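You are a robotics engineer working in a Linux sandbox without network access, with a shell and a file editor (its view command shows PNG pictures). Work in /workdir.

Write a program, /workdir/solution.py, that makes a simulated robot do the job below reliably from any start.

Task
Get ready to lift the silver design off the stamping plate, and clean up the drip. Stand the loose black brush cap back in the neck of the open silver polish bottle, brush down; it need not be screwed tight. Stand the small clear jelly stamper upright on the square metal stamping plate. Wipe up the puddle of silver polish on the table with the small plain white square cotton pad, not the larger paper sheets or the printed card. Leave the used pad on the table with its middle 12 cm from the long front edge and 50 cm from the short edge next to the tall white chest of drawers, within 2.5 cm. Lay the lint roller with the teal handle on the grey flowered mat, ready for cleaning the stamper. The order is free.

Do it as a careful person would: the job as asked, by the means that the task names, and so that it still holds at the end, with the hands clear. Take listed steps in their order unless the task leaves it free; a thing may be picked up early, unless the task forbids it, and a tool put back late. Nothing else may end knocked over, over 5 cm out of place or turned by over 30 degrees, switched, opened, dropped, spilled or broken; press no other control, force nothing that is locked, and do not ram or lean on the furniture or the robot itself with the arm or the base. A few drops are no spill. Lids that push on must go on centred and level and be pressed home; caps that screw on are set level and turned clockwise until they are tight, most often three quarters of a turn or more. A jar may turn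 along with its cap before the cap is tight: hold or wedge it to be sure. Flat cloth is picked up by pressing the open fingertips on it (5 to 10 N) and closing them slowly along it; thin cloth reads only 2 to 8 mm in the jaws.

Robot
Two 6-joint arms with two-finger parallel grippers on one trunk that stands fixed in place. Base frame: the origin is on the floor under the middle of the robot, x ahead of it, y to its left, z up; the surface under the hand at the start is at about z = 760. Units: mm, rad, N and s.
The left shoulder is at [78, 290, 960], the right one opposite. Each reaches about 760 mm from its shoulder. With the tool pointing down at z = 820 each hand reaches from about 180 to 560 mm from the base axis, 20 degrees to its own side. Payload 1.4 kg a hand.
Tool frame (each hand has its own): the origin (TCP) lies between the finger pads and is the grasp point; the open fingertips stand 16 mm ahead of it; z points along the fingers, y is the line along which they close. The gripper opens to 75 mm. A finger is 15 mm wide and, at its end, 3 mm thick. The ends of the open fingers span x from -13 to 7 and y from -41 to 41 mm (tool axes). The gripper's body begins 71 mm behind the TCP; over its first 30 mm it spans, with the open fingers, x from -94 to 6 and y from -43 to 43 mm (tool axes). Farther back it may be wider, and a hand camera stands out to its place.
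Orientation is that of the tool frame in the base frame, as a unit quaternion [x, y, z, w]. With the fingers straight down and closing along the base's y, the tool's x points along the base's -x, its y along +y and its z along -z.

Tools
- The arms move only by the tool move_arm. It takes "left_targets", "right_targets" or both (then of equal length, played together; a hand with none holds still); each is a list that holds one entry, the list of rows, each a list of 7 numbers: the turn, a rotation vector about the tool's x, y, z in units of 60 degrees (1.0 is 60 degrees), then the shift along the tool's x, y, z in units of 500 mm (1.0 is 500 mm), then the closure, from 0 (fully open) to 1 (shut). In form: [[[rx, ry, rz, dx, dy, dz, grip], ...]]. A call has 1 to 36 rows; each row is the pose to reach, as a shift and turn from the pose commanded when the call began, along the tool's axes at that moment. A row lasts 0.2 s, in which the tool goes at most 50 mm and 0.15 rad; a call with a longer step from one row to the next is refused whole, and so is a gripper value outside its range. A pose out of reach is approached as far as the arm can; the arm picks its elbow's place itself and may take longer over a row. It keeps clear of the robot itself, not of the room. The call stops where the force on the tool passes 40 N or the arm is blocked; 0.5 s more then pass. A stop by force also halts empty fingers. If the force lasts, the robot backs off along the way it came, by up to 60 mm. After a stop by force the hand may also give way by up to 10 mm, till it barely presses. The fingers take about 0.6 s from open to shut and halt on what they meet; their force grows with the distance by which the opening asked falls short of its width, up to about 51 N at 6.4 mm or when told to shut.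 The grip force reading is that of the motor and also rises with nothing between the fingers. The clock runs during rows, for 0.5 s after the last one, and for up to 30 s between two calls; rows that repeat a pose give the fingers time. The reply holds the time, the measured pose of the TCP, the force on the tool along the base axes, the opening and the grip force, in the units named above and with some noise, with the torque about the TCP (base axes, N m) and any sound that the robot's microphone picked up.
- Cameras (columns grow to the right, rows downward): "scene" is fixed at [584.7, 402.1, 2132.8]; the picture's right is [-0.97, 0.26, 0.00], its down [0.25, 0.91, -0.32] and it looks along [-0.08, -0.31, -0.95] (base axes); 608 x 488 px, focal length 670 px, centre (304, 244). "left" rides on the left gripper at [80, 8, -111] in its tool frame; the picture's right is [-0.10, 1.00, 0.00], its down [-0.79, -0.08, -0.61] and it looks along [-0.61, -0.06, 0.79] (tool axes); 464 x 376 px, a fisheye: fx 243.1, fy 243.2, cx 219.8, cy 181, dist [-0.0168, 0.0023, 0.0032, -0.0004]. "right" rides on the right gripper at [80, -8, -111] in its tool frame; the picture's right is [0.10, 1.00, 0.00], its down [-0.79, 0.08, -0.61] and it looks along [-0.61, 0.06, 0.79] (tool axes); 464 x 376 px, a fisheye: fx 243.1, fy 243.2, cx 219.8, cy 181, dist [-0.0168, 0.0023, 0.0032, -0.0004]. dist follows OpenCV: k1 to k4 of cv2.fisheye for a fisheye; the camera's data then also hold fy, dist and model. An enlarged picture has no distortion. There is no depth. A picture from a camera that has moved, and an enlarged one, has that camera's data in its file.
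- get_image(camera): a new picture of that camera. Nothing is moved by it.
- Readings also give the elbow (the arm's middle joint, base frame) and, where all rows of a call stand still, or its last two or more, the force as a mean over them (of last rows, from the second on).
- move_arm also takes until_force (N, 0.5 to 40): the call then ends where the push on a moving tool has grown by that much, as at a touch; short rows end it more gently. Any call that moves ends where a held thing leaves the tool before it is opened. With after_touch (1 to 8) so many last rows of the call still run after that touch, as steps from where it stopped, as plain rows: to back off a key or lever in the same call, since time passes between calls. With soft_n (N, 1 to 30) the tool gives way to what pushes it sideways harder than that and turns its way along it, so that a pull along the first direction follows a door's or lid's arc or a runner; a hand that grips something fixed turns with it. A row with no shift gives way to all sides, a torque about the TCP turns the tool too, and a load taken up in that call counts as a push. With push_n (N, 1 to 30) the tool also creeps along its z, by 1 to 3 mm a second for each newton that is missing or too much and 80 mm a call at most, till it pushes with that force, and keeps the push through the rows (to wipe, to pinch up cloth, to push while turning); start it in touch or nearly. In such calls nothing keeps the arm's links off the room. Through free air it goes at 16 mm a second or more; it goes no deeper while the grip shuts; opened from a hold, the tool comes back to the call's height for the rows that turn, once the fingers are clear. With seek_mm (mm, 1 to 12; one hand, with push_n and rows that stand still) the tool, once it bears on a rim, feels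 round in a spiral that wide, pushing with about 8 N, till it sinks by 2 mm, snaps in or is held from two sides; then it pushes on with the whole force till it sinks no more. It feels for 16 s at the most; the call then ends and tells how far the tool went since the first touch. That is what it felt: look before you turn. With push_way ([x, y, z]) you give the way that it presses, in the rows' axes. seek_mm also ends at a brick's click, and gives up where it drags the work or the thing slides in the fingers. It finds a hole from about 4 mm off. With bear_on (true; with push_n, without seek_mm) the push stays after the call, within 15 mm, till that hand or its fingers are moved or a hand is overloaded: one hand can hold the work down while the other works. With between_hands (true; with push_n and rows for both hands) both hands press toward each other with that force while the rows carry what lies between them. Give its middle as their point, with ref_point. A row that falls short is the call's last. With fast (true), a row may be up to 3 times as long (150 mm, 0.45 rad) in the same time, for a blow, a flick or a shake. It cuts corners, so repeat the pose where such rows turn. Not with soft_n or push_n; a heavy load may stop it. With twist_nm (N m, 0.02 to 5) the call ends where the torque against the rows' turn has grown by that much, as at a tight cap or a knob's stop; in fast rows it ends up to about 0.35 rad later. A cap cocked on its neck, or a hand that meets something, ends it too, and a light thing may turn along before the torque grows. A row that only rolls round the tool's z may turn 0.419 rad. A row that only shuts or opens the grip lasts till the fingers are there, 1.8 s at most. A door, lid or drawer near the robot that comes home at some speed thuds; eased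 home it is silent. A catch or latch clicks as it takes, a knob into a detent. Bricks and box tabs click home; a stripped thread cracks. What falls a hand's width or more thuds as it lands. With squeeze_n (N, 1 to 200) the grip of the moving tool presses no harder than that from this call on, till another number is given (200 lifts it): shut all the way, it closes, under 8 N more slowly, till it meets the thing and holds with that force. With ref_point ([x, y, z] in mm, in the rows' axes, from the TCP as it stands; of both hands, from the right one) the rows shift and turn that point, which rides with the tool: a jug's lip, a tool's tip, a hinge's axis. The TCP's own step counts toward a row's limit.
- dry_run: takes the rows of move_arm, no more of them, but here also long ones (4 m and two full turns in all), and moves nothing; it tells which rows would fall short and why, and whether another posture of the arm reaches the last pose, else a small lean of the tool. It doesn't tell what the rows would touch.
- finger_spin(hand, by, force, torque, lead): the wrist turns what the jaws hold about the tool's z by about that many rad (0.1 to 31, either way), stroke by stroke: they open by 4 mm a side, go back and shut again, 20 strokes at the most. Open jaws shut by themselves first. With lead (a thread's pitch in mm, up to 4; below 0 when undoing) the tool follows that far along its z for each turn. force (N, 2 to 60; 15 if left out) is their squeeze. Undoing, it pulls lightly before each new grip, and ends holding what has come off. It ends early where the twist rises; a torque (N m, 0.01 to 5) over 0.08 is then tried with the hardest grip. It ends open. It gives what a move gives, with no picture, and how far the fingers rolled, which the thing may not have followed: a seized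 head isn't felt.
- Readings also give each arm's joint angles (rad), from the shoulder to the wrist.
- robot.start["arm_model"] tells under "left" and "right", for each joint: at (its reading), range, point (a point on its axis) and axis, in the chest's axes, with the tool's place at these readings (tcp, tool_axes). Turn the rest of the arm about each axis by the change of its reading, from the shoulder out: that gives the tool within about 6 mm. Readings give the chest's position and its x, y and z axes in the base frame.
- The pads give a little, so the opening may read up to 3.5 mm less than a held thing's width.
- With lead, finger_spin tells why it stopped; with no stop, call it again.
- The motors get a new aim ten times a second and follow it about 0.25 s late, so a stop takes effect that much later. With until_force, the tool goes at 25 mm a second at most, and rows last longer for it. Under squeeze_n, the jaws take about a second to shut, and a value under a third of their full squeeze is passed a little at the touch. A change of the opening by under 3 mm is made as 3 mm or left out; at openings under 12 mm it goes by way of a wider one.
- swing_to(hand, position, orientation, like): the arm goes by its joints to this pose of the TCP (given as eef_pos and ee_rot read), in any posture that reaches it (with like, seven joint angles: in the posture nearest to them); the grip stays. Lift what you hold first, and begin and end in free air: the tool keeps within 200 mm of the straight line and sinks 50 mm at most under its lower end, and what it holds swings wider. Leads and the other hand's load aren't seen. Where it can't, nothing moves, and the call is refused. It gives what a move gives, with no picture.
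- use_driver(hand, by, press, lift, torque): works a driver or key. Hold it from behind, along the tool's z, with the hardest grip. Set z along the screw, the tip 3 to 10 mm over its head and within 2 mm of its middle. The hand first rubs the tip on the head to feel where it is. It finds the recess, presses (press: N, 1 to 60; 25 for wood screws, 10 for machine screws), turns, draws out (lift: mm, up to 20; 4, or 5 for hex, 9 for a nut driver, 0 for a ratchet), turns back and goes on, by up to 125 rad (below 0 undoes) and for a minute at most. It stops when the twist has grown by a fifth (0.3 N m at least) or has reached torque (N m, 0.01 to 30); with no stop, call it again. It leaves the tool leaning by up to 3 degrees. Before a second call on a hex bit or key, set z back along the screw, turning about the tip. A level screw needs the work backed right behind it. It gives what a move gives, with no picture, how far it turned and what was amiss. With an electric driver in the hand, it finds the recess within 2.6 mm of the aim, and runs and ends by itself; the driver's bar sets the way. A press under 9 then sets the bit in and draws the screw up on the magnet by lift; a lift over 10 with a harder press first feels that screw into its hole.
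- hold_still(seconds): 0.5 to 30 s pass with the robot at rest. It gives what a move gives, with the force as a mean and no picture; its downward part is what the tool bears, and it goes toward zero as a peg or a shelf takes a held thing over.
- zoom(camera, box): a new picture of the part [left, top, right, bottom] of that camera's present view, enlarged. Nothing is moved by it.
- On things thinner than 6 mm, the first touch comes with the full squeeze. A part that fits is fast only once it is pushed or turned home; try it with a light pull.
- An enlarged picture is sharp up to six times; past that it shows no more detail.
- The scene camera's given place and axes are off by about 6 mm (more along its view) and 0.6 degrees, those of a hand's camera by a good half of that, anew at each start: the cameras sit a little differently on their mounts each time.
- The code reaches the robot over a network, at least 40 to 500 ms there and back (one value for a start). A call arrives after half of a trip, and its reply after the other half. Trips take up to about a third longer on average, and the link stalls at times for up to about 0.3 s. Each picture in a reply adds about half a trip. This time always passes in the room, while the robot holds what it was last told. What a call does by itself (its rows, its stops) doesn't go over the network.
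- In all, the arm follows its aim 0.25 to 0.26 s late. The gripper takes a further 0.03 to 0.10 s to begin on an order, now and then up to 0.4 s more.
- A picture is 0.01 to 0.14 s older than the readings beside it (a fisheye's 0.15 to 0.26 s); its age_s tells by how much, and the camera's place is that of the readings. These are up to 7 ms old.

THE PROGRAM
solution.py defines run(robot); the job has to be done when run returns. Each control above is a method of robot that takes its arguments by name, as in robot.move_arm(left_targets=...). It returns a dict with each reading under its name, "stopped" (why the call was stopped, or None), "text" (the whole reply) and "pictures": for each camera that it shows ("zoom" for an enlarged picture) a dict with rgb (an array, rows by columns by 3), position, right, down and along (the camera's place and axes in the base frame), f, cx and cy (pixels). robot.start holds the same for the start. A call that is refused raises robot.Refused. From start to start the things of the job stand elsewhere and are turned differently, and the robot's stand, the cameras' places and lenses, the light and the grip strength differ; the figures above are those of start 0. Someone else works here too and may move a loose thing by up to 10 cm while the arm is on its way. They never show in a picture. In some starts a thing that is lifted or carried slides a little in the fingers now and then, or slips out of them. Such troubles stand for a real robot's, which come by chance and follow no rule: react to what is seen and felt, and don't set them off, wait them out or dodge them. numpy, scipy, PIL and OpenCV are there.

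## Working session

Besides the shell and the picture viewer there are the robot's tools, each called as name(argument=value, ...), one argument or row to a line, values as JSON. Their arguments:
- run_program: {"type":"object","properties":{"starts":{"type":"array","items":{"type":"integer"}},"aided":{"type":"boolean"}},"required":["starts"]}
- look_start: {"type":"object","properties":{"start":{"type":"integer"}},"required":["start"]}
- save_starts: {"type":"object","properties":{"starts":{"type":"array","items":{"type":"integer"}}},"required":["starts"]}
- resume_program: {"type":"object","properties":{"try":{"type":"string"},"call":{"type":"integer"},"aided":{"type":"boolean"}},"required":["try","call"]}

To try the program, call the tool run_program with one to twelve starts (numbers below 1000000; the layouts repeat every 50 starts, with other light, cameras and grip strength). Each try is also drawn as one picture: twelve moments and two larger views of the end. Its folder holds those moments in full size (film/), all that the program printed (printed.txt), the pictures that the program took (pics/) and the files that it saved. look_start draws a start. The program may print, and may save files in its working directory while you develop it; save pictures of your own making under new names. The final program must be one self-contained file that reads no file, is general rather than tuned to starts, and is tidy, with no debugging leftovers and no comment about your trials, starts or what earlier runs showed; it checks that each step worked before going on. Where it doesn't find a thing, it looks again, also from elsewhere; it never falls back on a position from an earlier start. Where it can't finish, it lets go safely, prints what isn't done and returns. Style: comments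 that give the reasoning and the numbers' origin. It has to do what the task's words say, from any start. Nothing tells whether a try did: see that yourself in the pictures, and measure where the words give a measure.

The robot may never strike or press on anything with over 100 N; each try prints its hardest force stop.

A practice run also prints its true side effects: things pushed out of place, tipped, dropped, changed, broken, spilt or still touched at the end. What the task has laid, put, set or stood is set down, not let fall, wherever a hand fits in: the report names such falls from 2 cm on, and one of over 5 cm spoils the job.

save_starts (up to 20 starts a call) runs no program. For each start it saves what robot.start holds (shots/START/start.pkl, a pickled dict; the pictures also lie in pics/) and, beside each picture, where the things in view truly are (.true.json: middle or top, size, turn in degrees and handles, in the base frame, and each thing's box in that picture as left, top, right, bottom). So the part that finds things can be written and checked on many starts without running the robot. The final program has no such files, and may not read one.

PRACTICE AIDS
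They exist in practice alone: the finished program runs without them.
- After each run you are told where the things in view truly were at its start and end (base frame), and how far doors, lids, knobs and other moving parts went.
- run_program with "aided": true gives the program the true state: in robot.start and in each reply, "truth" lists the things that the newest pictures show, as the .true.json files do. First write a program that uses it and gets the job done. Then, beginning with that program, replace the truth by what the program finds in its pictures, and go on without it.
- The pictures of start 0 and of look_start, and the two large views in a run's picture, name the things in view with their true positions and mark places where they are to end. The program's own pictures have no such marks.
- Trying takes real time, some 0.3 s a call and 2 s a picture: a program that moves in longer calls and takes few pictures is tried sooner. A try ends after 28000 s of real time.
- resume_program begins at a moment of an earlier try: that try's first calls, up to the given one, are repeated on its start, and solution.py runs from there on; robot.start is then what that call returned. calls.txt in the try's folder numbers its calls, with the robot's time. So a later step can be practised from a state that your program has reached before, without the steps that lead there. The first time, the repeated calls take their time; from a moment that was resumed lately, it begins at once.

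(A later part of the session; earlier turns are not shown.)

View /workdir/v/b.png

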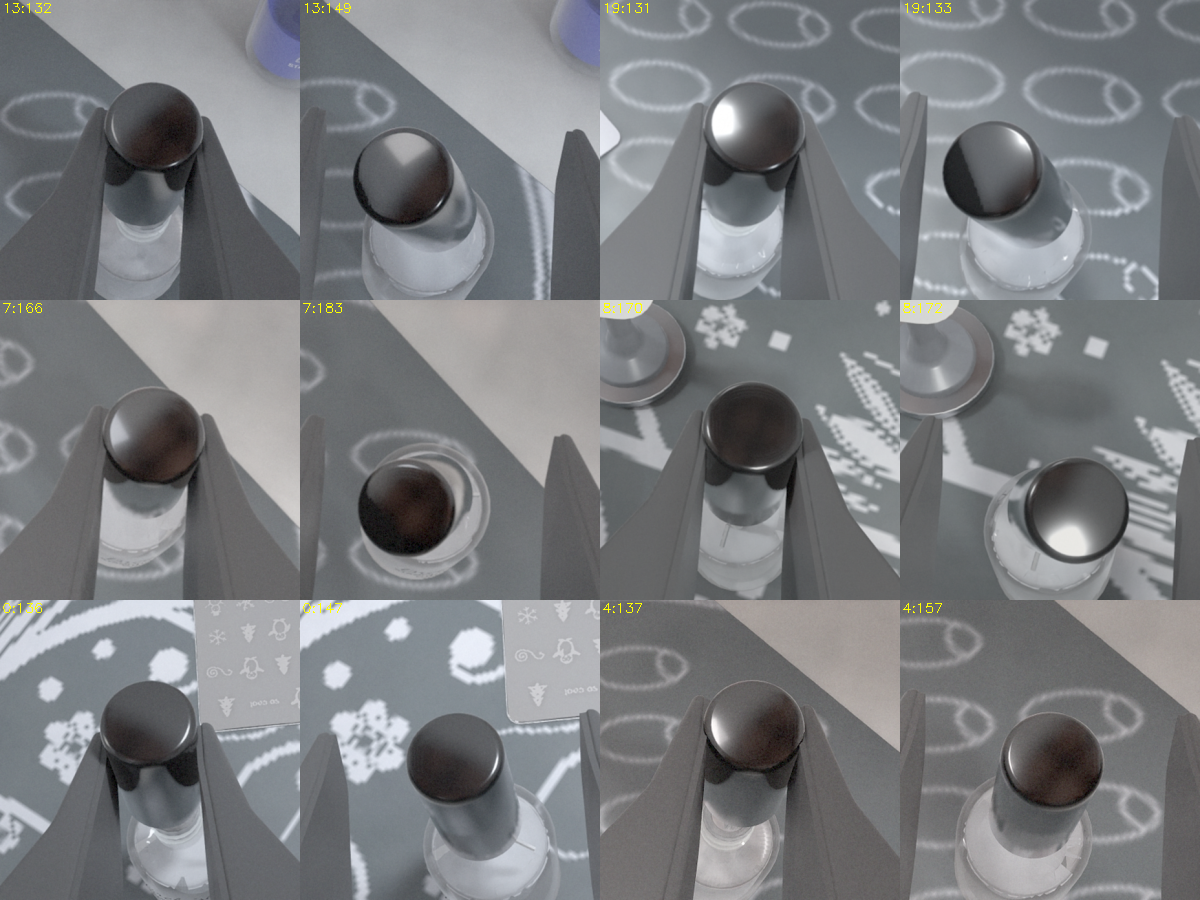

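```bash
cd /workdir && for s in 7 8; do echo == $s; grep -E "ERRAND the brush" runs/048_start$s/log.txt | head -1; awk '/TOP/{f=1} f{print; n++} n>17{exit}' runs/048_start$s/log.txt | cut -c1-150; done; for s in 13 19 2 3 4 6 10; do grep -E "ERRAND the brush" runs/048_start$s/log.txt | head -1; done; echo; grep -E "steer s 32" runs/048_start2/log.txt | cut -c1-150
```

```text
== 7
[49] ERRAND the brush cap right cost 0.8 lean at place 48 grip [-13.5   0.  780.4] goal [ 446.5 -750.    57.2] 132
[183]  TOP 842.6 q 0.55 true [  0.   2. 809.] tilt 21 bottle [579.0, -128.0, 785.0]
[186]   steer s 32 h 0 miss [ 0.2  0.2 -2. ] tilt 3.2 | mid [  0.3   0.3 808. ] true [  0.   2. 809.] tilt 22 bottle [579.0, -128.0, 785.0]
[187]   jaws 0 15.4
[193]    grip slip [0. 0. 0.] 0.0 q 0.06 w 15.4
[196]   approach z 893 [-1.7  5.3  1.7] 0.6deg
[199]   steer s 61 h 20 miss [ 1.  -0.5  2.3] tilt 0.4 | mid [  3.4  -9.2 861.3] true [-23. -70. 798.] tilt 0 bottle [578.0, -135.0, 785.0]
[200]    grip slip [ 2.5 -0.6  2.5] 34.8 q 0.24 w 15.4
[200]    fit the bottle's neck moved [-2.8  1.6] [] score 0.20 reach 3 camz 1033
[203]   steer s 61 h 20 miss [0.5 0.5 9.8] tilt 34.3 | mid [ 12.4 -22.5 863.5] true [-23. -70. 798.] tilt 0 bottle [578.0, -135.0, 785.0]
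[204]    grip slip [0. 0. 0.] 0.0 q 0.16 w 15.4
[204]    fit the bottle's neck moved [-1.1 -6.9] [] score 0.64 reach 6 camz 1036
[207]   steer s 61 h 17 miss [ 0.5 -3.   0. ] tilt 34.6 | mid [ 10.5 -17.2 850.6] true [ 21. -28. 850.] tilt 21 bottle [578.0, -135.0, 785.0]
[210]   steer s 61 h 13 miss [ 0.3 -2.1 -0.1] tilt 34.6 | mid [ 10.3 -16.2 846.5] true [ 20. -27. 846.] tilt 21 bottle [578.0, -135.0, 785.0]
[211]    grip slip [0. 0. 0.] 0.0 q 0.17 w 15.4
[214]   steer s 61 h 10 miss [ 0.1 -0.1 -1.1] tilt 34.6 | mid [ 10.1 -14.1 842.5] true [ 19. -26. 842.] tilt 21 bottle [578.0, -135.0, 785.0]
[217]   steer s 61 h 8 miss [-0.5  0.3  0.2] tilt 34.5 | mid [  9.7 -13.7 841.8] true [ 19. -25. 841.] tilt 21 bottle [578.0, -135.0, 785.0]
[220]   steer s 61 h 7 miss [1.1 1.2 1.3] tilt 34.5 | mid [ 11.1 -12.9 841.9] true [ 20. -25. 841.] tilt 21 bottle [578.0, -135.0, 785.0]
[223]   steer s 61 h 6 miss [-1.3 -0.  -1.4] tilt 34.7 | mid [  9.1 -13.9 838.2] true [ 19. -25. 837.] tilt 21 bottle [578.0, -135.0, 785.0]
== 8
[58] ERRAND the brush cap right cost 0.5 lean at place 54 grip [-11.9   0.  780.9] goal [-304.2  809.    57.2] -72
[172]  TOP 845.3 q 0.80 true [  1.  -1. 809.] tilt 21 bottle [481.0, 75.0, 785.0]
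[175]   steer s 32 h 0 miss [0.8 0.1 0.8] tilt 3.8 | mid [  0.9   0.1 810.8] true [  1.  -1. 809.] tilt 20 bottle [481.0, 75.0, 785.0]
[176]   jaws 0 15.3
[182]    grip slip [-8.2 -0.1 -5.8] -0.9 q 0.65 w 15.3
[185]   approach z 892 [ 4.  -4.5  4.1] 0.4deg
[188]   steer s 61 h 20 miss [2.5 0.2 8.9] tilt 0.7 | mid [ -1.6   8.2 867.9] true [  0.  11. 869.] tilt 19 bottle [478.0, 81.0, 785.0]
[191]   steer s 61 h 20 miss [0.7 1.9 4.9] tilt 0.8 | mid [ -3.3   9.9 863.9] true [ -1.  12. 865.] tilt 19 bottle [478.0, 81.0, 785.0]
[194]   steer s 61 h 20 miss [-1.3  1.   0. ] tilt 0.1 | mid [ -4.9   9.1 859. ] true [ -3.  12. 860.] tilt 19 bottle [478.0, 81.0, 785.0]
[195]    grip slip [-2.3  0.1  2.6] -13.6 q 0.52 w 15.3
[195]    fit the bottle's neck moved [ 0.8 -2.7] [] score 0.23 reach 3 camz 1016
[198]   steer s 61 h 20 miss [-4.7  3.5 -2.5] tilt 13.4 | mid [ -5.3   5.3 855.7] true [ -1.   0. 859.] tilt 19 bottle [478.0, 81.0, 785.0]
[201]   steer s 61 h 20 miss [-0.6 -0.1 -0.2] tilt 13.4 | mid [ -1.4   1.7 858. ] true [  3.  -3. 861.] tilt 19 bottle [478.0, 81.0, 785.0]
[202]    grip slip [0. 0. 0.] 0.1 q 0.64 w 15.3
[202]    fit the bottle's neck moved [ 1.4 -4. ] [] score 0.25 reach 6 camz 1018
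[205]   steer s 61 h 20 miss [-0.3 -0.3 -0.2] tilt 13.2 | mid [ -1.1   1.6 858. ] true [  3.  -3. 861.] tilt 19 bottle [478.0, 81.0, 785.0]
[206]    grip slip [ 0. -0.  0.] 0.0 q 0.67 w 15.3
[206]    fit the bottle's neck moved [ 1.4 -3.9] [] score 0.25 reach 9 camz 1018
[210]   travelled, height 62 w 15.3
[52] ERRAND the brush cap right cost 0.4 lean at place 54 grip [-11.9   0.  780.9] goal [ 352.5 -795.    57.2] 126
[64] ERRAND the brush cap right cost 0.4 lean at place 54 grip [-11.9   0.5 781.3] goal [ 417.7 -700.5   57.2] 129
[50] ERRAND the brush cap right cost 1.9 lean at place 52 grip [-12.4  -4.2 783.3] goal [-314.1  720.1   57.2] -72
[52] ERRAND the brush cap left cost 0.6 lean at place 52 grip [-12.4   0.5 781.2] goal [405.5 628.5  57.2] -129
[50] ERRAND the brush cap right cost 0.4 lean at place 54 grip [-11.9   0.  780.9] goal [ 384.9 -770.3   57.2] 126
[58] ERRAND the brush cap right cost 0.7 lean at place 56 grip [-11.3  -1.  781.9] goal [-320.2  742.1   57.2] -72
[64] ERRAND the brush cap left cost 0.6 lean at place 54 grip [-11.9   0.  780.9] goal [-134.5 -906.4   57.2] 84

[145]   steer s 32 h 17 miss [-0.1  0.6  0.6] tilt 3.7 | mid [  0.    0.6 827.6] true [  0.   2. 827.] tilt 4 bottle [572.0, -13.0, 785.0]
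[148]   steer s 32 h 13 miss [0.2 0.7 0.3] tilt 3.7 | mid [  0.3   0.8 823.3] true [  0.   2. 823.] tilt 4 bottle [572.0, -13.0, 785.0]
[152]   steer s 32 h 10 miss [ 1.5 -2.   0.9] tilt 7.9 | mid [  1.6  -1.8 820.9] true [  2.   2. 820.] tilt 4 bottle [572.0, -13.0, 785.0]
[155]   steer s 32 h 8 miss [ 0.1 -0.9 -4.1] tilt 8.3 | mid [  0.2  -0.7 813.9] true [  0.   2. 813.] tilt 4 bottle [572.0, -12.0, 785.0]
[158]   steer s 32 h 4 miss [-0.1 -0.6 -0.1] tilt 8.3 | mid [  0.   -0.4 813.8] true [  0.   3. 813.] tilt 4 bottle [572.0, -12.0, 785.0]
[161]   steer s 32 h 4 miss [-1.  1. -0.] tilt 8.3 | mid [ -0.9   1.2 813.8] true [  0.   2. 813.] tilt 4 bottle [571.0, -10.0, 785.0]
[164]   steer s 32 h 4 miss [-0.4  1.3 -0.8] tilt 8.1 | mid [ -0.3   1.4 812.9] true [  1.   3. 812.] tilt 4 bottle [571.0, -10.0, 785.0]
[167]   steer s 32 h 3 miss [-0.4  1.3 -0. ] tilt 8.1 | mid [ -0.3   1.5 812.9] true [  1.   3. 812.] tilt 4 bottle [571.0, -10.0, 785.0]
[170]   steer s 32 h 3 miss [-0.5  1.3  1.1] tilt 8.2 | mid [ -0.4   1.5 814. ] true [  1.   3. 813.] tilt 4 bottle [571.0, -10.0, 785.0]
[173]   steer s 32 h 4 miss [-0.2  1.3  1.6] tilt 8.2 | mid [ -0.1   1.5 815.5] true [  1.   3. 815.] tilt 4 bottle [571.0, -10.0, 785.0]
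[176]   steer s 32 h 4 miss [ 0.2  1.2 -2.5] tilt 8.0 | mid [  0.3   1.3 811. ] true [  1.   3. 810.] tilt 4 bottle [571.0, -10.0, 785.0]
[179]   steer s 32 h 1 miss [ 0.1  1.1 -0. ] tilt 7.9 | mid [  0.2   1.3 811. ] true [  1.   3. 810.] tilt 4 bottle [571.0, -10.0, 785.0]
[182]   steer s 32 h 1 miss [-1.4 -0.   2.3] tilt 8.5 | mid [ -1.3   0.2 813.3] true [  0.   1. 812.] tilt 5 bottle [571.0, -10.0, 785.0]
[185]   steer s 32 h 3 miss [-1.  -0.3 -2.8] tilt 8.4 | mid [ -0.9  -0.1 810.2] true [  0.   1. 809.] tilt 5 bottle [571.0, -10.0, 785.0]
[188]   steer s 32 h 0 miss [-0.4 -0.5 -0.4] tilt 8.2 | mid [ -0.3  -0.4 809.7] true [  1.   1. 809.] tilt 5 bottle [571.0, -10.0, 785.0]
[192]   steer s 32 h -1 miss [ 0.6 -6.2 -4.3] tilt 23.0 | mid [  0.6  -5.7 804.7] true [  0.   0. 805.] tilt 4 bottle [573.0, -9.0, 785.0]
```

```bash
cd /workdir && for s in 19 8 13 7; do echo == $s; awk '/neck moved/{f=1} f{print} /TOP/{exit}' runs/048_start$s/log.txt | sed -e 's/ steer s//; s/tilt//g; s/| mid \[[^]]*\]//; s/\.0,/,/g; s/, 785.0//; s/  */ /g' | cut -c1-110; done
```

```text
== 19
[99] fit the bottle's neck moved [-0.8 0.2] [] score 0.55 reach 3 camz 1009
[102] 61 h 17 miss [ 3.9 -3.3 -1.2] 0.8 true [ 4. -3. 856.] 0 bottle [531, -102]
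[105] 61 h 13 miss [-0.5 -1. 1.8] 1.6 true [ 0. -1. 855.] 1 bottle [531, -102]
[106] grip slip [-0.1 0. 0.2] 0.0 q 0.79 w 15.0
[109] 61 h 10 miss [-1.5 -0.9 0.3] 1.9 true [ -1. 0. 851.] 2 bottle [531, -102]
[112] 61 h 8 miss [-0.4 0.2 -1.4] 1.8 true [ 0. 1. 847.] 2 bottle [531, -102]
[113] grip slip [-0. -0.1 -0. ] 0.0 q 0.83 w 15.0
[113] HOVER 61 after 4 at [-0.3 0.2 6.6] true [ 0. 1. 847.] 2 bottle [531, -102]
[116] 61 h -6 miss [1.6 2.1 3.2] 1.4 true [ 2. 2. 837.] 1 bottle [531, -102]
[117] grip slip [-0.1 0. 0.2] 0.0 q 0.84 w 15.0
[120] 32 h 17 miss [ 0.1 0.2 -0.7] 2.6 true [ 0. 0. 828.] 2 bottle [531, -102]
[123] 32 h 13 miss [0.4 0.4 0.6] 2.5 true [ 0. 1. 825.] 2 bottle [531, -102]
[124] grip slip [0. 0. 0.] 0.0 q 0.82 w 15.0
[127] 32 h 10 miss [-1.7 -1.4 -3. ] 3.5 true [ -1. 0. 819.] 3 bottle [530, -103]
[130] 32 h 7 miss [ 0. 0.1 -0.2] 2.7 true [ 1. 1. 819.] 3 bottle [530, -103]
[131] grip slip [ 0. -0. 0.] 0.0 q 0.88 w 15.0
[131] HOVER 32 after 4 at [0. 0.1 6.9] true [ 1. 1. 819.] 3 bottle [530, -103]
[132] jaws 40.0 40.2
[133] TOP 835.0 q 0.62 true [ 1. 2. 808.] 19 bottle [530, -103]
== 8
[105] fit the bottle's neck moved [ 0.9 -2.3] [] score 0.46 reach 3 camz 1005
[108] 61 h 13 miss [-3. 3.9 0.3] 2.2 true [ -1. 2. 854.] 2 bottle [482, 77]
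[111] 61 h 13 miss [2.4 0.4 5.2] 1.9 true [ 4. -1. 858.] 2 bottle [482, 77]
[112] grip slip [-0.1 0. 0.2] -0.4 q 0.69 w 15.1
[115] 61 h 10 miss [ 1.1 -0.4 6. ] 2.2 true [ 3. -2. 856.] 2 bottle [482, 77]
[118] 61 h 8 miss [-0.7 -1.4 -1.6] 3.1 true [ 2. -3. 846.] 3 bottle [482, 77]
[121] 61 h 6 miss [ 1.6 -0.4 -1.3] 2.3 true [ 4. -2. 845.] 2 bottle [482, 77]
[124] 61 h 5 miss [-0.4 -1.3 -0.6] 3.0 true [ 2. -3. 845.] 3 bottle [482, 77]
[127] 61 h 4 miss [ 2.1 -0.2 1.3] 2.3 true [ 4. -2. 846.] 2 bottle [482, 77]
[130] 61 h 5 miss [ 0.7 -0.7 -0.3] 2.7 true [ 3. -3. 845.] 3 bottle [482, 77]
[133] 61 h 4 miss [-0.1 -1. -1.3] 2.9 true [ 2. -3. 843.] 3 bottle [482, 77]
[136] 61 h 3 miss [-0. -0.8 1.3] 2.9 true [ 2. -3. 845.] 3 bottle [482, 77]
[139] 61 h 4 miss [-0.4 0.1 1. ] 2.9 true [ 2. -2. 845.] 3 bottle [482, 77]
[140] grip slip [ 0.1 0. -0.2] 0.0 q 0.77 w 15.1
[140] HOVER 61 after 11 at [-0.4 0.1 4.8] true [ 2. -2. 845.] 3 bottle [482, 77]
[143] 61 h -6 miss [-0. 1. 0.7] 2.7 true [ 2. -1. 834.] 3 bottle [482, 77]
[144] grip slip [-0.1 0. 0.3] 0.3 q 0.65 w 15.1
[147] 32 h 17 miss [0.6 1.4 0.4] 3.2 true [ 1. -1. 829.] 3 bottle [482, 77]
[150] 32 h 13 miss [-0.4 1. 0. ] 3.5 true [ 1. -1. 824.] 3 bottle [482, 77]
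[151] grip slip [-0.3 0. 0.4] 0.0 q 0.74 w 15.1
[154] 32 h 10 miss [-2. 0.4 -0.1] 4.3 true [ 0. -1. 822.] 4 bottle [481, 76]
[157] 32 h 8 miss [-0.3 1.1 -1.8] 4.3 true [ 2. 0. 818.] 4 bottle [481, 76]
[160] 32 h 6 miss [-0.3 1. -0.1] 4.3 true [ 2. -1. 818.] 4 bottle [481, 76]
[163] 32 h 6 miss [-2. -0.9 -7.1] 4.7 true [ 0. -2. 811.] 5 bottle [481, 75]
[166] 32 h -1 miss [-1.8 -0.9 0.4] 4.6 true [ 0. -2. 811.] 4 bottle [481, 75]
[169] 32 h -1 miss [-0.2 -0.3 1.3] 4.1 true [ 2. -1. 812.] 4 bottle [481, 75]
[170] grip slip [-0.1 0. -0.1] -0.3 q 0.86 w 15.1
[170] HOVER 32 after 8 at [-0.2 -0.2 0.6] true [ 2. -1. 812.] 4 bottle [481, 75]
[171] jaws 40.0 40.0
[172] TOP 845.3 q 0.80 true [ 1. -1. 809.] 21 bottle [481, 75]
== 13
[90] fit the bottle's neck moved [-0.1 1.6] [] score 0.37 reach 3 camz 1012
[93] 61 h 16 miss [ 0.5 -7.3 1.2] 1.5 true [ 1. -5. 859.] 1 bottle [498, -122]
[96] 61 h 13 miss [1.2 1.2 1.9] 1.0 true [ 1. 2. 856.] 1 bottle [498, -122]
[97] grip slip [ 0.4 -0. -0.3] 0.3 q 0.75 w 15.0
[100] 61 h 10 miss [-0.5 0.4 0.7] 1.6 true [ 0. 2. 851.] 1 bottle [498, -122]
[103] 61 h 8 miss [-0.2 0.8 -0.3] 1.4 true [ 1. 2. 848.] 1 bottle [498, -122]
[106] 61 h 7 miss [-0.6 0.4 -0.1] 1.4 true [ 0. 2. 847.] 1 bottle [498, -122]
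[109] 61 h 6 miss [-0.8 0.3 -0.9] 1.5 true [ 0. 2. 846.] 1 bottle [498, -122]
[112] 61 h 5 miss [-0.3 0.7 -0.1] 1.4 true [ 1. 2. 845.] 1 bottle [498, -122]
[115] 61 h 5 miss [ 0.5 1.4 -0.2] 1.3 true [ 1. 3. 845.] 1 bottle [498, -122]
[118] 61 h 4 miss [-0.1 0.7 -0.1] 1.4 true [ 1. 2. 845.] 1 bottle [498, -122]
[118] HOVER 61 after 9 at [-0.1 0.7 4.4] true [ 1. 2. 845.] 1 bottle [498, -122]
[121] 61 h -6 miss [0. 0.7 3.8] 1.4 true [ 1. 2. 838.] 1 bottle [498, -122]
[124] 61 h -6 miss [-0.2 0.3 0.1] 1.5 true [ 1. 2. 834.] 1 bottle [498, -122]
[125] grip slip [ 0.2 0. -0.5] -0.3 q 0.89 w 15.0
[128] 32 h 17 miss [-1.1 -1.2 -1.5] 2.1 true [ -1. 0. 826.] 2 bottle [498, -122]
[131] 32 h 13 miss [1. 0.6 1.3] 1.3 true [ 1. 2. 825.] 1 bottle [498, -122]
[132] grip slip [0. 0. 0.] -0.1 q 0.83 w 15.0
[135] 32 h 10 miss [-0.1 -0.7 0.8] 1.8 true [ 0. 1. 822.] 2 bottle [498, -122]
[138] 32 h 8 miss [ 0.6 -0.1 -0.6] 1.7 true [ 1. 1. 818.] 2 bottle [498, -122]
[141] 32 h 7 miss [ 0.7 -0. 0.2] 1.7 true [ 1. 1. 818.] 2 bottle [498, -122]
[144] 32 h 6 miss [-0.1 -0.9 -2.1] 2.2 true [ 0. 1. 815.] 2 bottle [498, -122]
[147] 32 h 4 miss [ 0.4 -0.5 -0.1] 2.1 true [ 0. 1. 815.] 2 bottle [498, -122]
[147] HOVER 32 after 7 at [ 0.4 -0.5 3.8] true [ 0. 1. 815.] 2 bottle [498, -122]
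[148] jaws 40.0 40.0
[149] TOP 831.2 q 0.60 true [ 0. 1. 808.] 17 bottle [498, -122]
== 7
[87] fit the bottle's neck moved [-0.6 0.3] [] score 0.48 reach 3 camz 1031
[90] 61 h 17 miss [ 4.3 -4.4 4.9] 2.7 true [ 2. -1. 865.] 1 bottle [580, -128]
[93] 61 h 13 miss [3.3 0.7 8.7] 2.7 true [ 1. 4. 864.] 1 bottle [580, -128]
[94] grip slip [0.5 0.1 0.1] 4.3 q 0.74 w 15.1
[97] 61 h 10 miss [-1.5 2.7 1.4] 2.3 true [ -1. 3. 854.] 2 bottle [580, -128]
[100] 61 h 8 miss [-0.7 3.2 -0. ] 2.2 true [ 0. 4. 851.] 2 bottle [580, -128]
[103] 61 h 7 miss [-1.7 0. -1.5] 2.8 true [ -1. 1. 848.] 2 bottle [580, -128]
[106] 61 h 5 miss [-1. -0.9 -1.2] 2.7 true [ 0. 0. 847.] 2 bottle [580, -128]
[109] 61 h 4 miss [ 1. -0.3 -3.6] 2.2 true [ 2. 0. 844.] 2 bottle [580, -128]
[112] 61 h 1 miss [-0.4 -1.3 0.4] 2.6 true [ 1. -1. 844.] 2 bottle [580, -128]
[115] 61 h 1 miss [ 0.6 -0.6 1.4] 2.4 true [ 1. 0. 845.] 2 bottle [580, -128]
[118] 61 h 2 miss [ 0.6 -0.6 -0.1] 2.4 true [ 2. 0. 845.] 2 bottle [580, -128]
[121] 61 h 2 miss [ 0.6 -0.6 -0. ] 2.4 true [ 1. 0. 845.] 2 bottle [580, -128]
[124] 61 h 2 miss [ 0.3 -0.7 -0. ] 2.4 true [ 1. 0. 845.] 2 bottle [580, -128]
[124] HOVER 61 after 12 at [ 0.3 -0.7 2.4] true [ 1. 0. 845.] 2 bottle [580, -128]
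[127] 61 h -6 miss [-0.2 -0.9 3.9] 2.8 true [ 1. 0. 840.] 2 bottle [580, -128]
[130] 61 h -6 miss [-0.8 -0.7 -2.7] 3.1 true [ 0. 0. 834.] 3 bottle [580, -128]
[131] grip slip [0. 0. 0.] 0.1 q 0.61 w 15.1
[134] 32 h 17 miss [ 0.5 0.3 -1.1] 3.1 true [ 0. 1. 830.] 3 bottle [580, -128]
[137] 32 h 13 miss [0.2 0.3 2.1] 3.4 true [ 0. 1. 829.] 3 bottle [580, -128]
[138] grip slip [ 0.1 0. -0.2] 0.0 q 0.63 w 15.1
[141] 32 h 10 miss [1.4 1.3 3.2] 3.0 true [ 1. 2. 827.] 3 bottle [580, -128]
[144] 32 h 8 miss [0.9 1. 1.3] 3.2 true [ 1. 2. 823.] 3 bottle [580, -128]
[147] 32 h 7 miss [-1.1 -0.4 -3.6] 4.0 true [ -1. 0. 817.] 4 bottle [580, -128]
[150] 32 h 3 miss [-0.8 -0.1 -1.3] 4.0 true [ -1. 1. 816.] 4 bottle [580, -128]
[153] 32 h 2 miss [0.4 0.8 0. ] 3.7 true [ 0. 2. 816.] 3 bottle [580, -128]
[156] 32 h 2 miss [ 0.4 0.7 -0.1] 3.7 true [ 0. 2. 816.] 3 bottle [580, -128]
[159] 32 h 2 miss [-0.8 -0.1 -1.5] 4.0 true [ -1. 1. 814.] 4 bottle [580, -128]
[162] 32 h 1 miss [-0.8 -0.1 0. ] 4.0 true [ -1. 1. 814.] 4 bottle [580, -128]
[165] 32 h 1 miss [-0.2 0.3 -0. ] 3.8 true [ -1. 1. 814.] 3 bottle [580, -128]
[166] grip slip [-0.6 0. 0.5] -2.9 q 0.53 w 15.1
[169] 32 h 0 miss [ 0.7 -0.9 -0.1] 3.1 true [ -1. 1. 814.] 3 bottle [580, -128]
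[172] 32 h 0 miss [ 0.7 -0.9 -0. ] 3.1 true [ -1. 1. 814.] 3 bottle [580, -128]
[175] 32 h 0 miss [-1. -2. -1.8] 3.7 true [ -1. 0. 812.] 4 bottle [579, -128]
[178] 32 h -2 miss [-0.1 -1. 0.2] 3.4 true [ 0. 1. 813.] 4 bottle [579, -128]
[181] 32 h -2 miss [ 1. 0.4 -0.4] 3.1 true [ 1. 2. 812.] 3 bottle [579, -128]
[181] HOVER 32 after 16 at [ 1. 0.4 -1.9] true [ 1. 2. 812.] 3 bottle [579, -128]
[182] jaws 40.0 40.0
[183] TOP 842.6 q 0.55 true [ 0. 2. 809.] 21 bottle [579, -128]
```

```bash
cd /workdir && cat > t64.py <<'EOF'
import dev,sys,numpy as np,cv2
from PIL import Image
M=dev.load();ims=[]
for run in sys.argv[1:]:
    v=[v for v in dev.views(run,M) if v.tag=='fit' and 'neck' in v.extra['name']][0]
    x=v.extra['x'];c=v.pixels(M.at_height(x,800));r=22*v.f[0]/np.linalg.norm(M.at_height(x,800)-v.C);k=300/(2*r)
    A=np.array([[k,0,150-k*c[0]],[0,k,150-k*c[1]]]);im=cv2.warpAffine(v.rgb,A,(300,300),flags=cv2.INTER_CUBIC)
    im=np.clip((im-np.percentile(im,1))*255./(np.percentile(im,99.5)-np.percentile(im,1)),0,255).astype(np.uint8)
    o=im.copy()
    for l in M.NECK.lines(x,v.C):
        for p in v.pixels(l)@A[:,:2].T+A[:,2]: cv2.circle(o,tuple(int(round(a)) for a in p),1,(255,0,0),-1)
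    cv2.putText(o,f"{run[9:]} {v.extra['score']:.2f}",(2,12),0,.45,(255,255,0));ims+=[im,o]
while len(ims)%4: ims.append(0*ims[0])
Image.fromarray(np.vstack([np.hstack(ims[i:i+4]) for i in range(0,len(ims),4)])).save('v/b.png')
EOF
python t64.py 048_start8 048_start13 048_start7 048_start19 048_start0 048_start2 048_start3 048_start10
```

```text
(no output)
```

View /workdir/v/b.png

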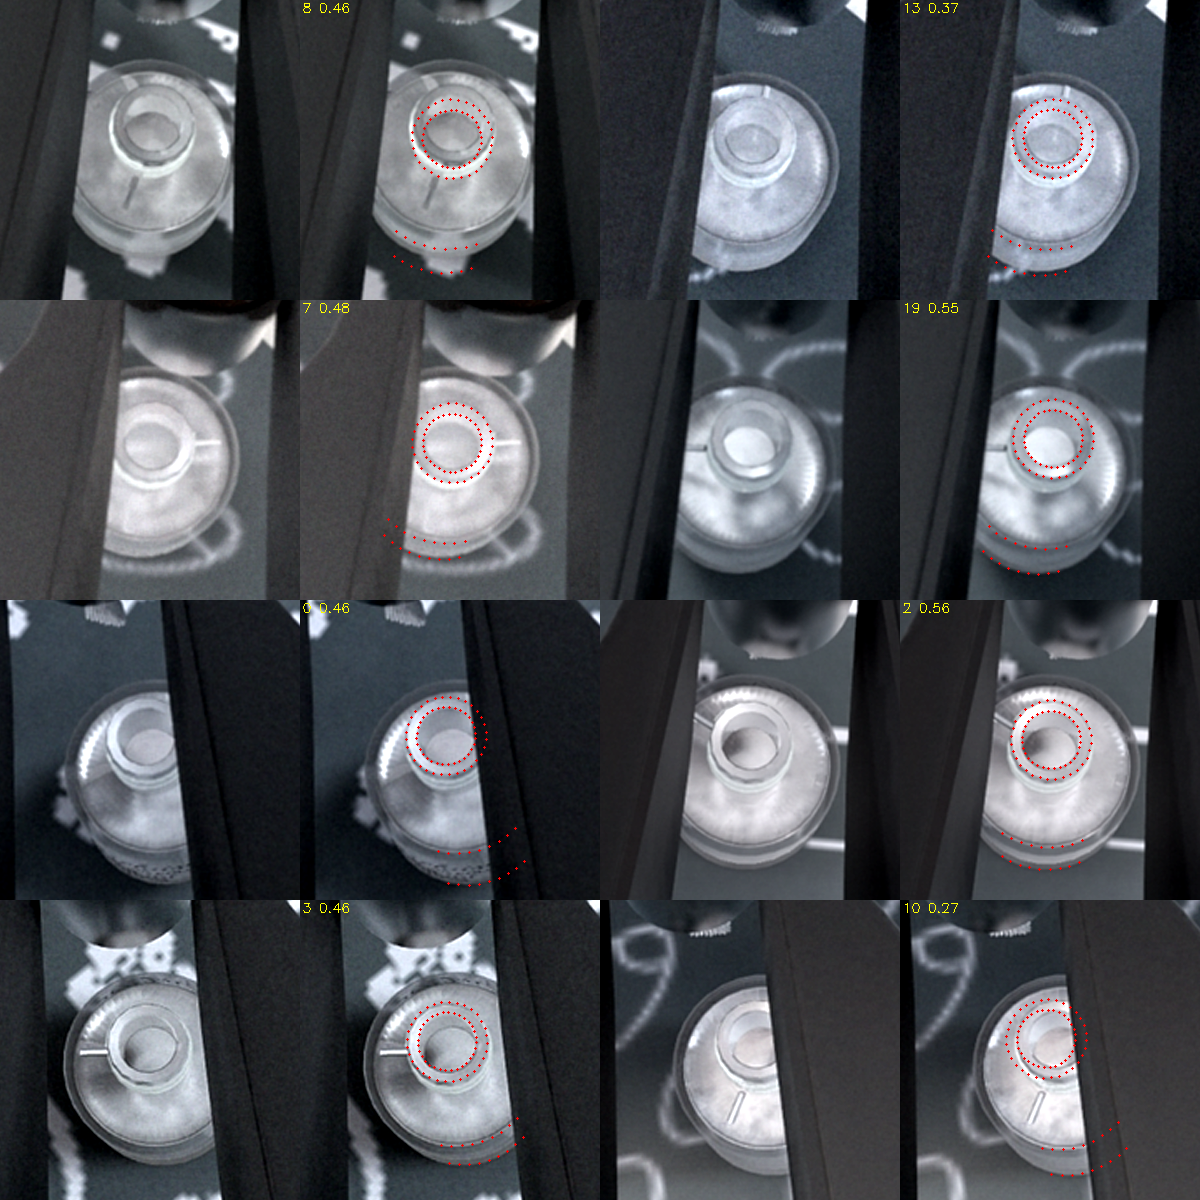

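```bash
cd /workdir && cat > t65.py <<'EOF'
import dev,sys,numpy as np,cv2,glob,os,pickle
from PIL import Image
M=dev.load();D=[]
for d in sorted(glob.glob('runs/0[34]*/views.pkl')):
    run=d.split('/')[1]
    if run<'039': continue
    V=dev.views(run,M)
    for v in V:
        if (v.tag=='fit' and 'neck' in v.extra['name']) or (v.tag=='grip' and 'cap' in v.extra['name']): D.append((run,v.tag,dict(v.__dict__)))
pickle.dump(D,open('capviews.pkl','wb'));print(len(D))
from collections import Counter;print(Counter((r,t) for r,t,_ in D))
EOF
python t65.py | cut -c1-1500
```

```text
138
Counter({('048_start7', 'grip'): 13, ('048_start8', 'grip'): 12, ('048_start0', 'grip'): 11, ('040_start1', 'grip'): 10, ('040_start5', 'grip'): 10, ('048_start10', 'grip'): 7, ('048_start19', 'grip'): 7, ('048_start2', 'grip'): 7, ('048_start3', 'grip'): 7, ('040_start3', 'grip'): 6, ('040_start8', 'grip'): 6, ('048_start4', 'grip'): 6, ('048_start6', 'grip'): 6, ('048_start13', 'grip'): 5, ('048_start0', 'fit'): 4, ('048_start8', 'fit'): 4, ('048_start7', 'fit'): 3, ('040_start3', 'fit'): 2, ('040_start8', 'fit'): 2, ('048_start10', 'fit'): 2, ('040_start1', 'fit'): 1, ('040_start5', 'fit'): 1, ('048_start13', 'fit'): 1, ('048_start19', 'fit'): 1, ('048_start2', 'fit'): 1, ('048_start3', 'fit'): 1, ('048_start4', 'fit'): 1, ('048_start6', 'fit'): 1})
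```

```bash
cd /workdir && cat > capd.py <<'EOF'
import dev,sys,numpy as np,cv2,glob,os,pickle
from PIL import Image
M=dev.load();np.set_printoptions(precision=2,suppress=True,linewidth=200)
D=[]
for run,t,d in pickle.load(open('capviews.pkl','rb')):
    v=M.View.__new__(M.View);v.__dict__.update(d);v.run=run;D.append(v)
def crop(v,c3,lines=(),text='',half=22,size=300):
    c=v.pixels(c3);r=half*v.f[0]/np.linalg.norm(c3-v.C);k=size/(2*r)
    A=np.array([[k,0,size/2-k*c[0]],[0,k,size/2-k*c[1]]]);im=cv2.warpAffine(v.rgb,A,(size,size),flags=cv2.INTER_CUBIC)
    im=np.clip((im-np.percentile(im,1))*255./(np.percentile(im,99.5)-np.percentile(im,1)),0,255);o=np.ascontiguousarray((255*(im/255)**.7).astype(np.uint8))
    for l in lines:
        for p in v.pixels(l)@A[:,:2].T+A[:,2]: cv2.circle(o,tuple(int(round(a)) for a in p),1,(255,0,0),-1)
    cv2.putText(o,text,(2,12),0,.45,(255,255,0));return o
def show(ims,n=4):
    while len(ims)%n: ims.append(0*ims[0])
    Image.fromarray(np.vstack([np.hstack(ims[i:i+n]) for i in range(0,len(ims),n)])).save('v/b.png')
EOF
cat > t66.py <<'EOF'
from capd import *
F=[v for v in D if v.tag=='fit' and v.extra['score']>.4 and v.run!='048_start8']
print([(v.run[2:],round(v.extra['score'],2)) for v in F])
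rs=np.arange(3,15.1,.125);zs=np.arange(758,812,.5)
E=[M.Edges(v,1.3) for v in F]
def smap(v,e,x,a,b):
    ang=np.linspace(a,b,9)[:,None];c=M.at_height(x,0);side=M.unit(np.cross(M.UP,v.C-c));near=np.cross(side,M.UP)
    ring=np.cos(ang)*near+np.sin(ang)*side
    P=c+zs[:,None,None,None]*M.UP+rs[None,:,None,None]*ring
    return e.score([P])
ims=[]
for secs in ([(-.5,.5)],[(.6,1.2),(-1.2,-.6)],[(1.25,1.9),(-1.9,-1.25)],[(2,2.6),(-2.6,-2)],[(2.64,3.64)]):
    S=np.mean([np.max([smap(v,e,v.extra['x'],*s) for s in secs],0) for v,e in zip(F,E)],0);ims.append(S)
ims.append(np.min(ims,0)*1.5)
out=[]
for S in ims:
    im=cv2.applyColorMap(np.uint8(np.clip(S[::-1],0,1)*255),cv2.COLORMAP_TURBO)[...,::-1];im=np.ascontiguousarray(cv2.resize(im,None,fx=4,fy=4,interpolation=cv2.INTER_NEAREST))
    for r in range(4,15,2): cv2.putText(im,str(r),(int((r-3)*32)-4,428),0,.4,(255,255,255))
    for z in range(760,811,10): cv2.putText(im,str(z),(0,int((811.5-z)*8)+4),0,.4,(255,255,255))
    out.append(im)
show(out,3)
EOF
python t66.py
```

```text
[('0_start1', np.float32(0.61)), ('0_start5', np.float32(0.57)), ('8_start0', np.float32(0.46)), ('8_start10', np.float32(0.41)), ('8_start19', np.float32(0.55)), ('8_start2', np.float32(0.56)), ('8_start3', np.float32(0.46)), ('8_start6', np.float32(0.43)), ('8_start7', np.float32(0.48)), ('8_start7', np.float32(0.64))]
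```

View /workdir/v/b.png

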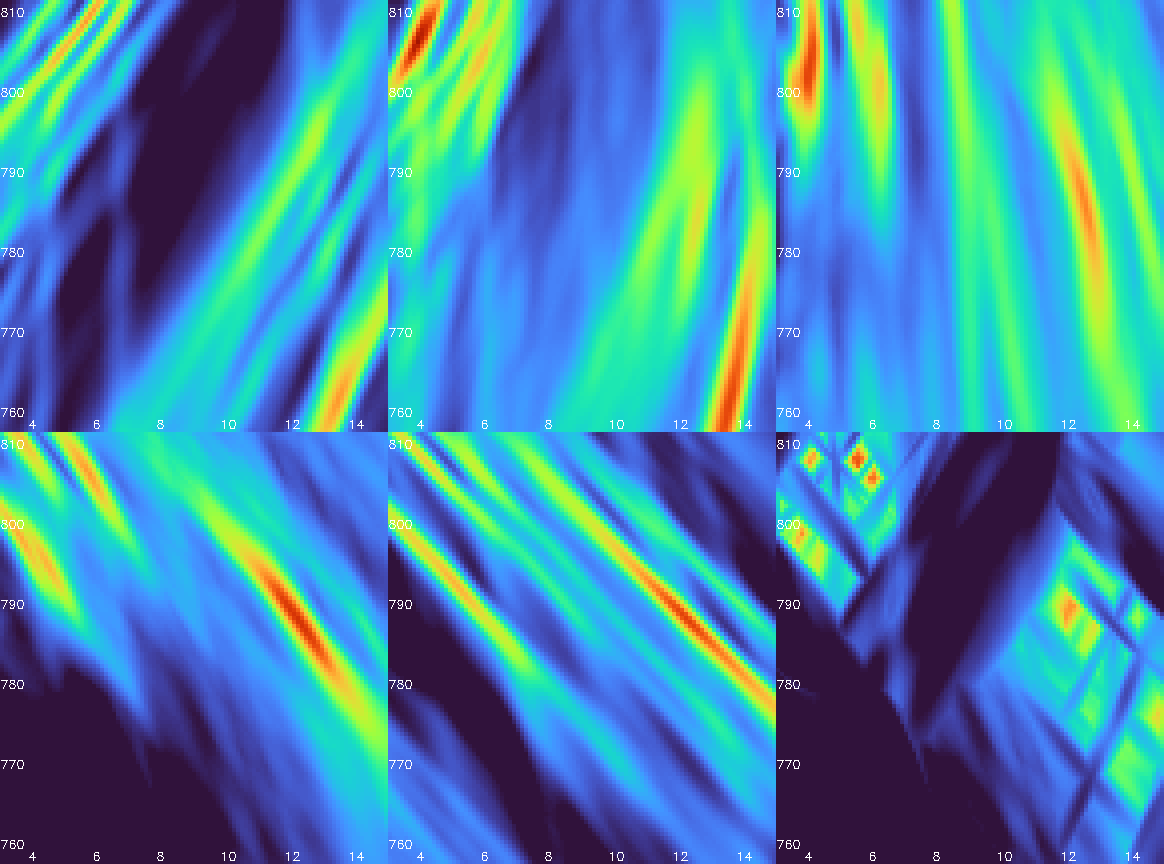

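```bash
cd /workdir && cat > t67.py <<'EOF'
from capd import *
R=[[4.125,808.5,-np.pi,np.pi],[5.625,808.5,-np.pi,np.pi],[6.05,806,-2.2,2.2],[4.1,797,1.9,4.4],[12.3,788,-np.pi,np.pi],[13.75,788.5,1.4,4.9],[13.5,762,-1.2,1.2]]
class N(M.Upright):
    def lines(s,x,eye): return [M.arc(M.lifted(x,z),M.UP,r,eye,a,b,int(5*(b-a))+2) for r,z,a,b in s.R]
S=N('n',None,.3,[(13.75,0)],[]);S.R=R;S.radius=13.75
F=[];seen=set()
for v in D:
    if v.tag=='fit' and (v.run not in seen or v.run in('048_start8','048_start7','040_start3','040_start8','048_start10')): F.append(v);seen.add(v.run)
E=[M.Edges(v,1.3) for v in F]
if __name__=='__main__':
  for it in range(3):
    X=[S.fit(v,v.extra['x0'],9 if it==0 else 9) for v in F]
    for k,(r,z,a,b) in enumerate(R):
        if k<1: continue
        best=max((np.mean([e.score([M.arc(M.lifted(x,z+dz),M.UP,r+dr,v.C,a,b,33)]) for v,e,(x,s) in zip(F,E,X) if s>.3]),r+dr,z+dz) for dr in np.arange(-.3,.31,.075) for dz in np.arange(-1.5,1.6,.375))
        R[k][:2]=best[1:]
        if it==2: print(np.round(best,2))
  for v,e,(x,s) in zip(F,E,X):
    g=x+np.stack(M.combinations(np.arange(-5,5,.2),np.arange(-5,5,.2)),-1);sc=e.score(S.lines(g,v.C));far=np.linalg.norm(g-x,axis=1)>1
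    print(v.run,'moved',x-v.extra['x0'],'vs old',x-v.extra['x'],f'{s:.2f} second {sc[far].max():.2f} old {v.extra["score"]:.2f}')
  show([crop(v,M.at_height(x,800),S.lines(x,v.C),v.run) for v,(x,s) in list(zip(F,X))[-16:]])
EOF
python t67.py
```

```text
[  0.56   5.85 805.88]
[  0.59   5.82 805.62]
[  0.66   3.95 797.38]
[  0.59  12.08 789.5 ]
[  0.36  13.6  791.5 ]
[  0.62  13.5  761.25]
040_start1 moved [-0.42  0.  ] vs old [0.08 0.1 ] 0.56 second 0.33 old 0.61
040_start3 moved [5.48 7.88] vs old [1.08 7.47] 0.14 second 0.13 old 0.13
040_start3 moved [0.   0.28] vs old [-0.2  -0.42] 0.25 second 0.20 old 0.25
040_start5 moved [-0.14  0.28] vs old [0.26 0.08] 0.50 second 0.33 old 0.57
040_start8 moved [ 3.23 -2.11] vs old [-2.47 -0.51] 0.10 second 0.13 old 0.14
040_start8 moved [ 3.52 -1.83] vs old [-2.18 -0.23] 0.13 second 0.12 old 0.16
048_start0 moved [-0.14 -0.42] vs old [-0.04 -0.02] 0.37 second 0.24 old 0.46
048_start10 moved [3.66 8.02] vs old [2.56 7.92] 0.19 second 0.17 old 0.27
048_start10 moved [-0.28  0.28] vs old [ 0.52 -0.22] 0.46 second 0.30 old 0.41
048_start13 moved [0.   0.98] vs old [ 0.1  -0.62] 0.56 second 0.29 old 0.37
048_start19 moved [-0.56  0.28] vs old [0.24 0.08] 0.53 second 0.29 old 0.55
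048_start2 moved [ 0.28 -0.28] vs old [-0.22  0.02] 0.63 second 0.29 old 0.56
048_start3 moved [-0.42 -0.28] vs old [-0.42 -0.18] 0.60 second 0.28 old 0.46
048_start4 moved [-0.7   0.42] vs old [0.3  1.72] 0.50 second 0.26 old 0.32
048_start6 moved [ 0.42 -0.14] vs old [ 0.22 -0.04] 0.61 second 0.30 old 0.43
048_start7 moved [-0.7  -0.28] vs old [-0.1  -0.58] 0.51 second 0.30 old 0.48
048_start7 moved [-6.61  1.27] vs old [-3.81 -0.33] 0.17 second 0.14 old 0.20
048_start7 moved [-1.12 -6.89] vs old [-0.03  0.01] 0.61 second 0.41 old 0.64
048_start8 moved [0.28 0.14] vs old [-0.62  2.44] 0.54 second 0.32 old 0.46
048_start8 moved [-4.64  6.19] vs old [-5.44  8.89] 0.68 second 0.28 old 0.23
048_start8 moved [ 1.41 -3.38] vs old [0.01 0.62] 0.17 second 0.16 old 0.25
048_start8 moved [ 1.41 -3.38] vs old [0.   0.56] 0.18 second 0.17 old 0.25
```

```bash
cd /workdir && cat > t68.py <<'EOF'
from t67 import *
FULL=[[4.125,808.5,-np.pi,np.pi],[5.625,808.5,-np.pi,np.pi],[5.9,805.7,-2.2,2.2],[4.,797.4,1.9,4.4],[12.1,789.5,-np.pi,np.pi],[13.6,791.5,1.4,4.9],[13.5,761.5,-1.2,1.2]]
LOWR=[[12.1,789.5,-1.6,1.6],[12.7,786.5,-1.6,1.6],[13.5,761.5,-1.2,1.2]]
ref={};ims=[]
for v in D:
    if v.run<'048': continue
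    if v.tag=='fit':
        S.R=FULL;x,s=S.fit(v,v.extra['x0'],3)
        if s>.35: ref[v.run]=x;T0=None
    elif v.run in ref:
        e=v.extra;p,Rr=e['pose'];g=e['grip'];mouth=p+Rr@((M.CapErrand.TOP+[32,0,0]-g[0])@g[1]);h=mouth[2]-808.5
        tb=np.array(e['truth']['silver stamping polish']['centre']);T0=tb if T0 is None else T0
        if h>36 or tb[2]>786: continue
        S.R=LOWR;x,s=S.fit(v,ref[v.run],3);print(v.run[4:],e['n'],f'h {h:.0f}',x-ref[v.run],f'{s:.2f}','true move',(tb-T0)[:2])
        if h<16: ims.append(crop(v,M.at_height(x,795),S.lines(x,v.C),f'{v.run[9:]}:{e["n"]} h{h:.0f}'))
show(ims[:16])
EOF
python t68.py
```

```text
start0 122 h 30 [0.5 2.5] 0.17 true move [0. 0.]
start0 129 h 21 [-0.7  3. ] 0.22 true move [0. 0.]
start0 136 h 9 [-1.2 -0.6] 0.18 true move [0. 0.]
start10 150 h 24 [-0.3  0.1] 0.41 true move [0. 0.]
start10 157 h 13 [-0.5  0.3] 0.48 true move [0. 0.]
start10 164 h 7 [-1.6  0.6] 0.50 true move [-1.  1.]
start13 125 h 23 [-1.4 -2.1] 0.24 true move [0. 0.]
start13 132 h 14 [-0.4 -1.6] 0.33 true move [0. 0.]
start19 113 h 36 [ 0.2 -0.8] 0.27 true move [0. 0.]
start19 117 h 25 [-1.2 -0.8] 0.26 true move [0. 0.]
start19 124 h 14 [ 0.1 -1.2] 0.22 true move [0. 0.]
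start19 131 h 7 [-2.1 -1.1] 0.33 true move [-1. -1.]
start2 108 h 28 [0.4 0.8] 0.30 true move [0. 0.]
start2 142 h 24 [-0.7 -0.8] 0.40 true move [ 0. -1.]
start2 149 h 14 [-0.4 -0.8] 0.43 true move [ 0. -1.]
start2 189 h -1 [-1.2  2.5] 0.49 true move [-1.  2.]
start3 128 h 30 [0.2 0.1] 0.41 true move [0. 0.]
start3 135 h 24 [ 0.3 -0.3] 0.51 true move [0. 0.]
start3 142 h 12 [0.2 0.2] 0.37 true move [0. 0.]
start3 182 h 3 [-1.6 -0.6] 0.40 true move [-1. -1.]
start4 126 h 30 [ 0.4 -0.3] 0.24 true move [0. 0.]
start4 130 h 25 [ 0.3 -0.8] 0.28 true move [0. 0.]
start4 137 h 13 [-1.6 -2.1] 0.28 true move [ 0. -1.]
start6 149 h 23 [-0.8  0.4] 0.24 true move [0. 0.]
start6 156 h 13 [-3.  -4.4] 0.18 true move [0. 0.]
start6 175 h 3 [-0.3 -0.2] 0.38 true move [0. 0.]
start7 131 h 20 [0.4 0.3] 0.33 true move [0. 0.]
start7 138 h 15 [-0.8  3.8] 0.25 true move [0. 0.]
start7 166 h 0 [0.2 0.4] 0.40 true move [0. 0.]
start7 245 h 16 [ 3.1 -0.6] 0.16 true move [-2. -7.]
start7 252 h 12 [-2.6 -5. ] 0.27 true move [-2. -7.]
start7 271 h 2 [-2.5 -4.5] 0.19 true move [-2. -7.]
start8 140 h 34 [-0.2 -0.3] 0.38 true move [0. 0.]
start8 144 h 23 [-0.3 -0.3] 0.36 true move [0. 0.]
start8 151 h 13 [-2.3 -1.7] 0.24 true move [0. 0.]
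start8 170 h 1 [-1.7 -1.7] 0.40 true move [-1. -2.]
start8 182 h 34 [-1.8 -1.3] 0.31 true move [-4.  4.]
start8 214 h -22 [-5.4 -5.4] 0.00 true move [-4.  4.]/workdir/capd.py:10: RuntimeWarning: invalid value encountered in divide
  im=np.clip((im-np.percentile(im,1))*255./(np.percentile(im,99.5)-np.percentile(im,1)),0,255);o=np.ascontiguousarray((255*(im/255)**.7).astype(np.uint8))
/workdir/capd.py:10: RuntimeWarning: invalid value encountered in cast
  im=np.clip((im-np.percentile(im,1))*255./(np.percentile(im,99.5)-np.percentile(im,1)),0,255);o=np.ascontiguousarray((255*(im/255)**.7).astype(np.uint8))
```

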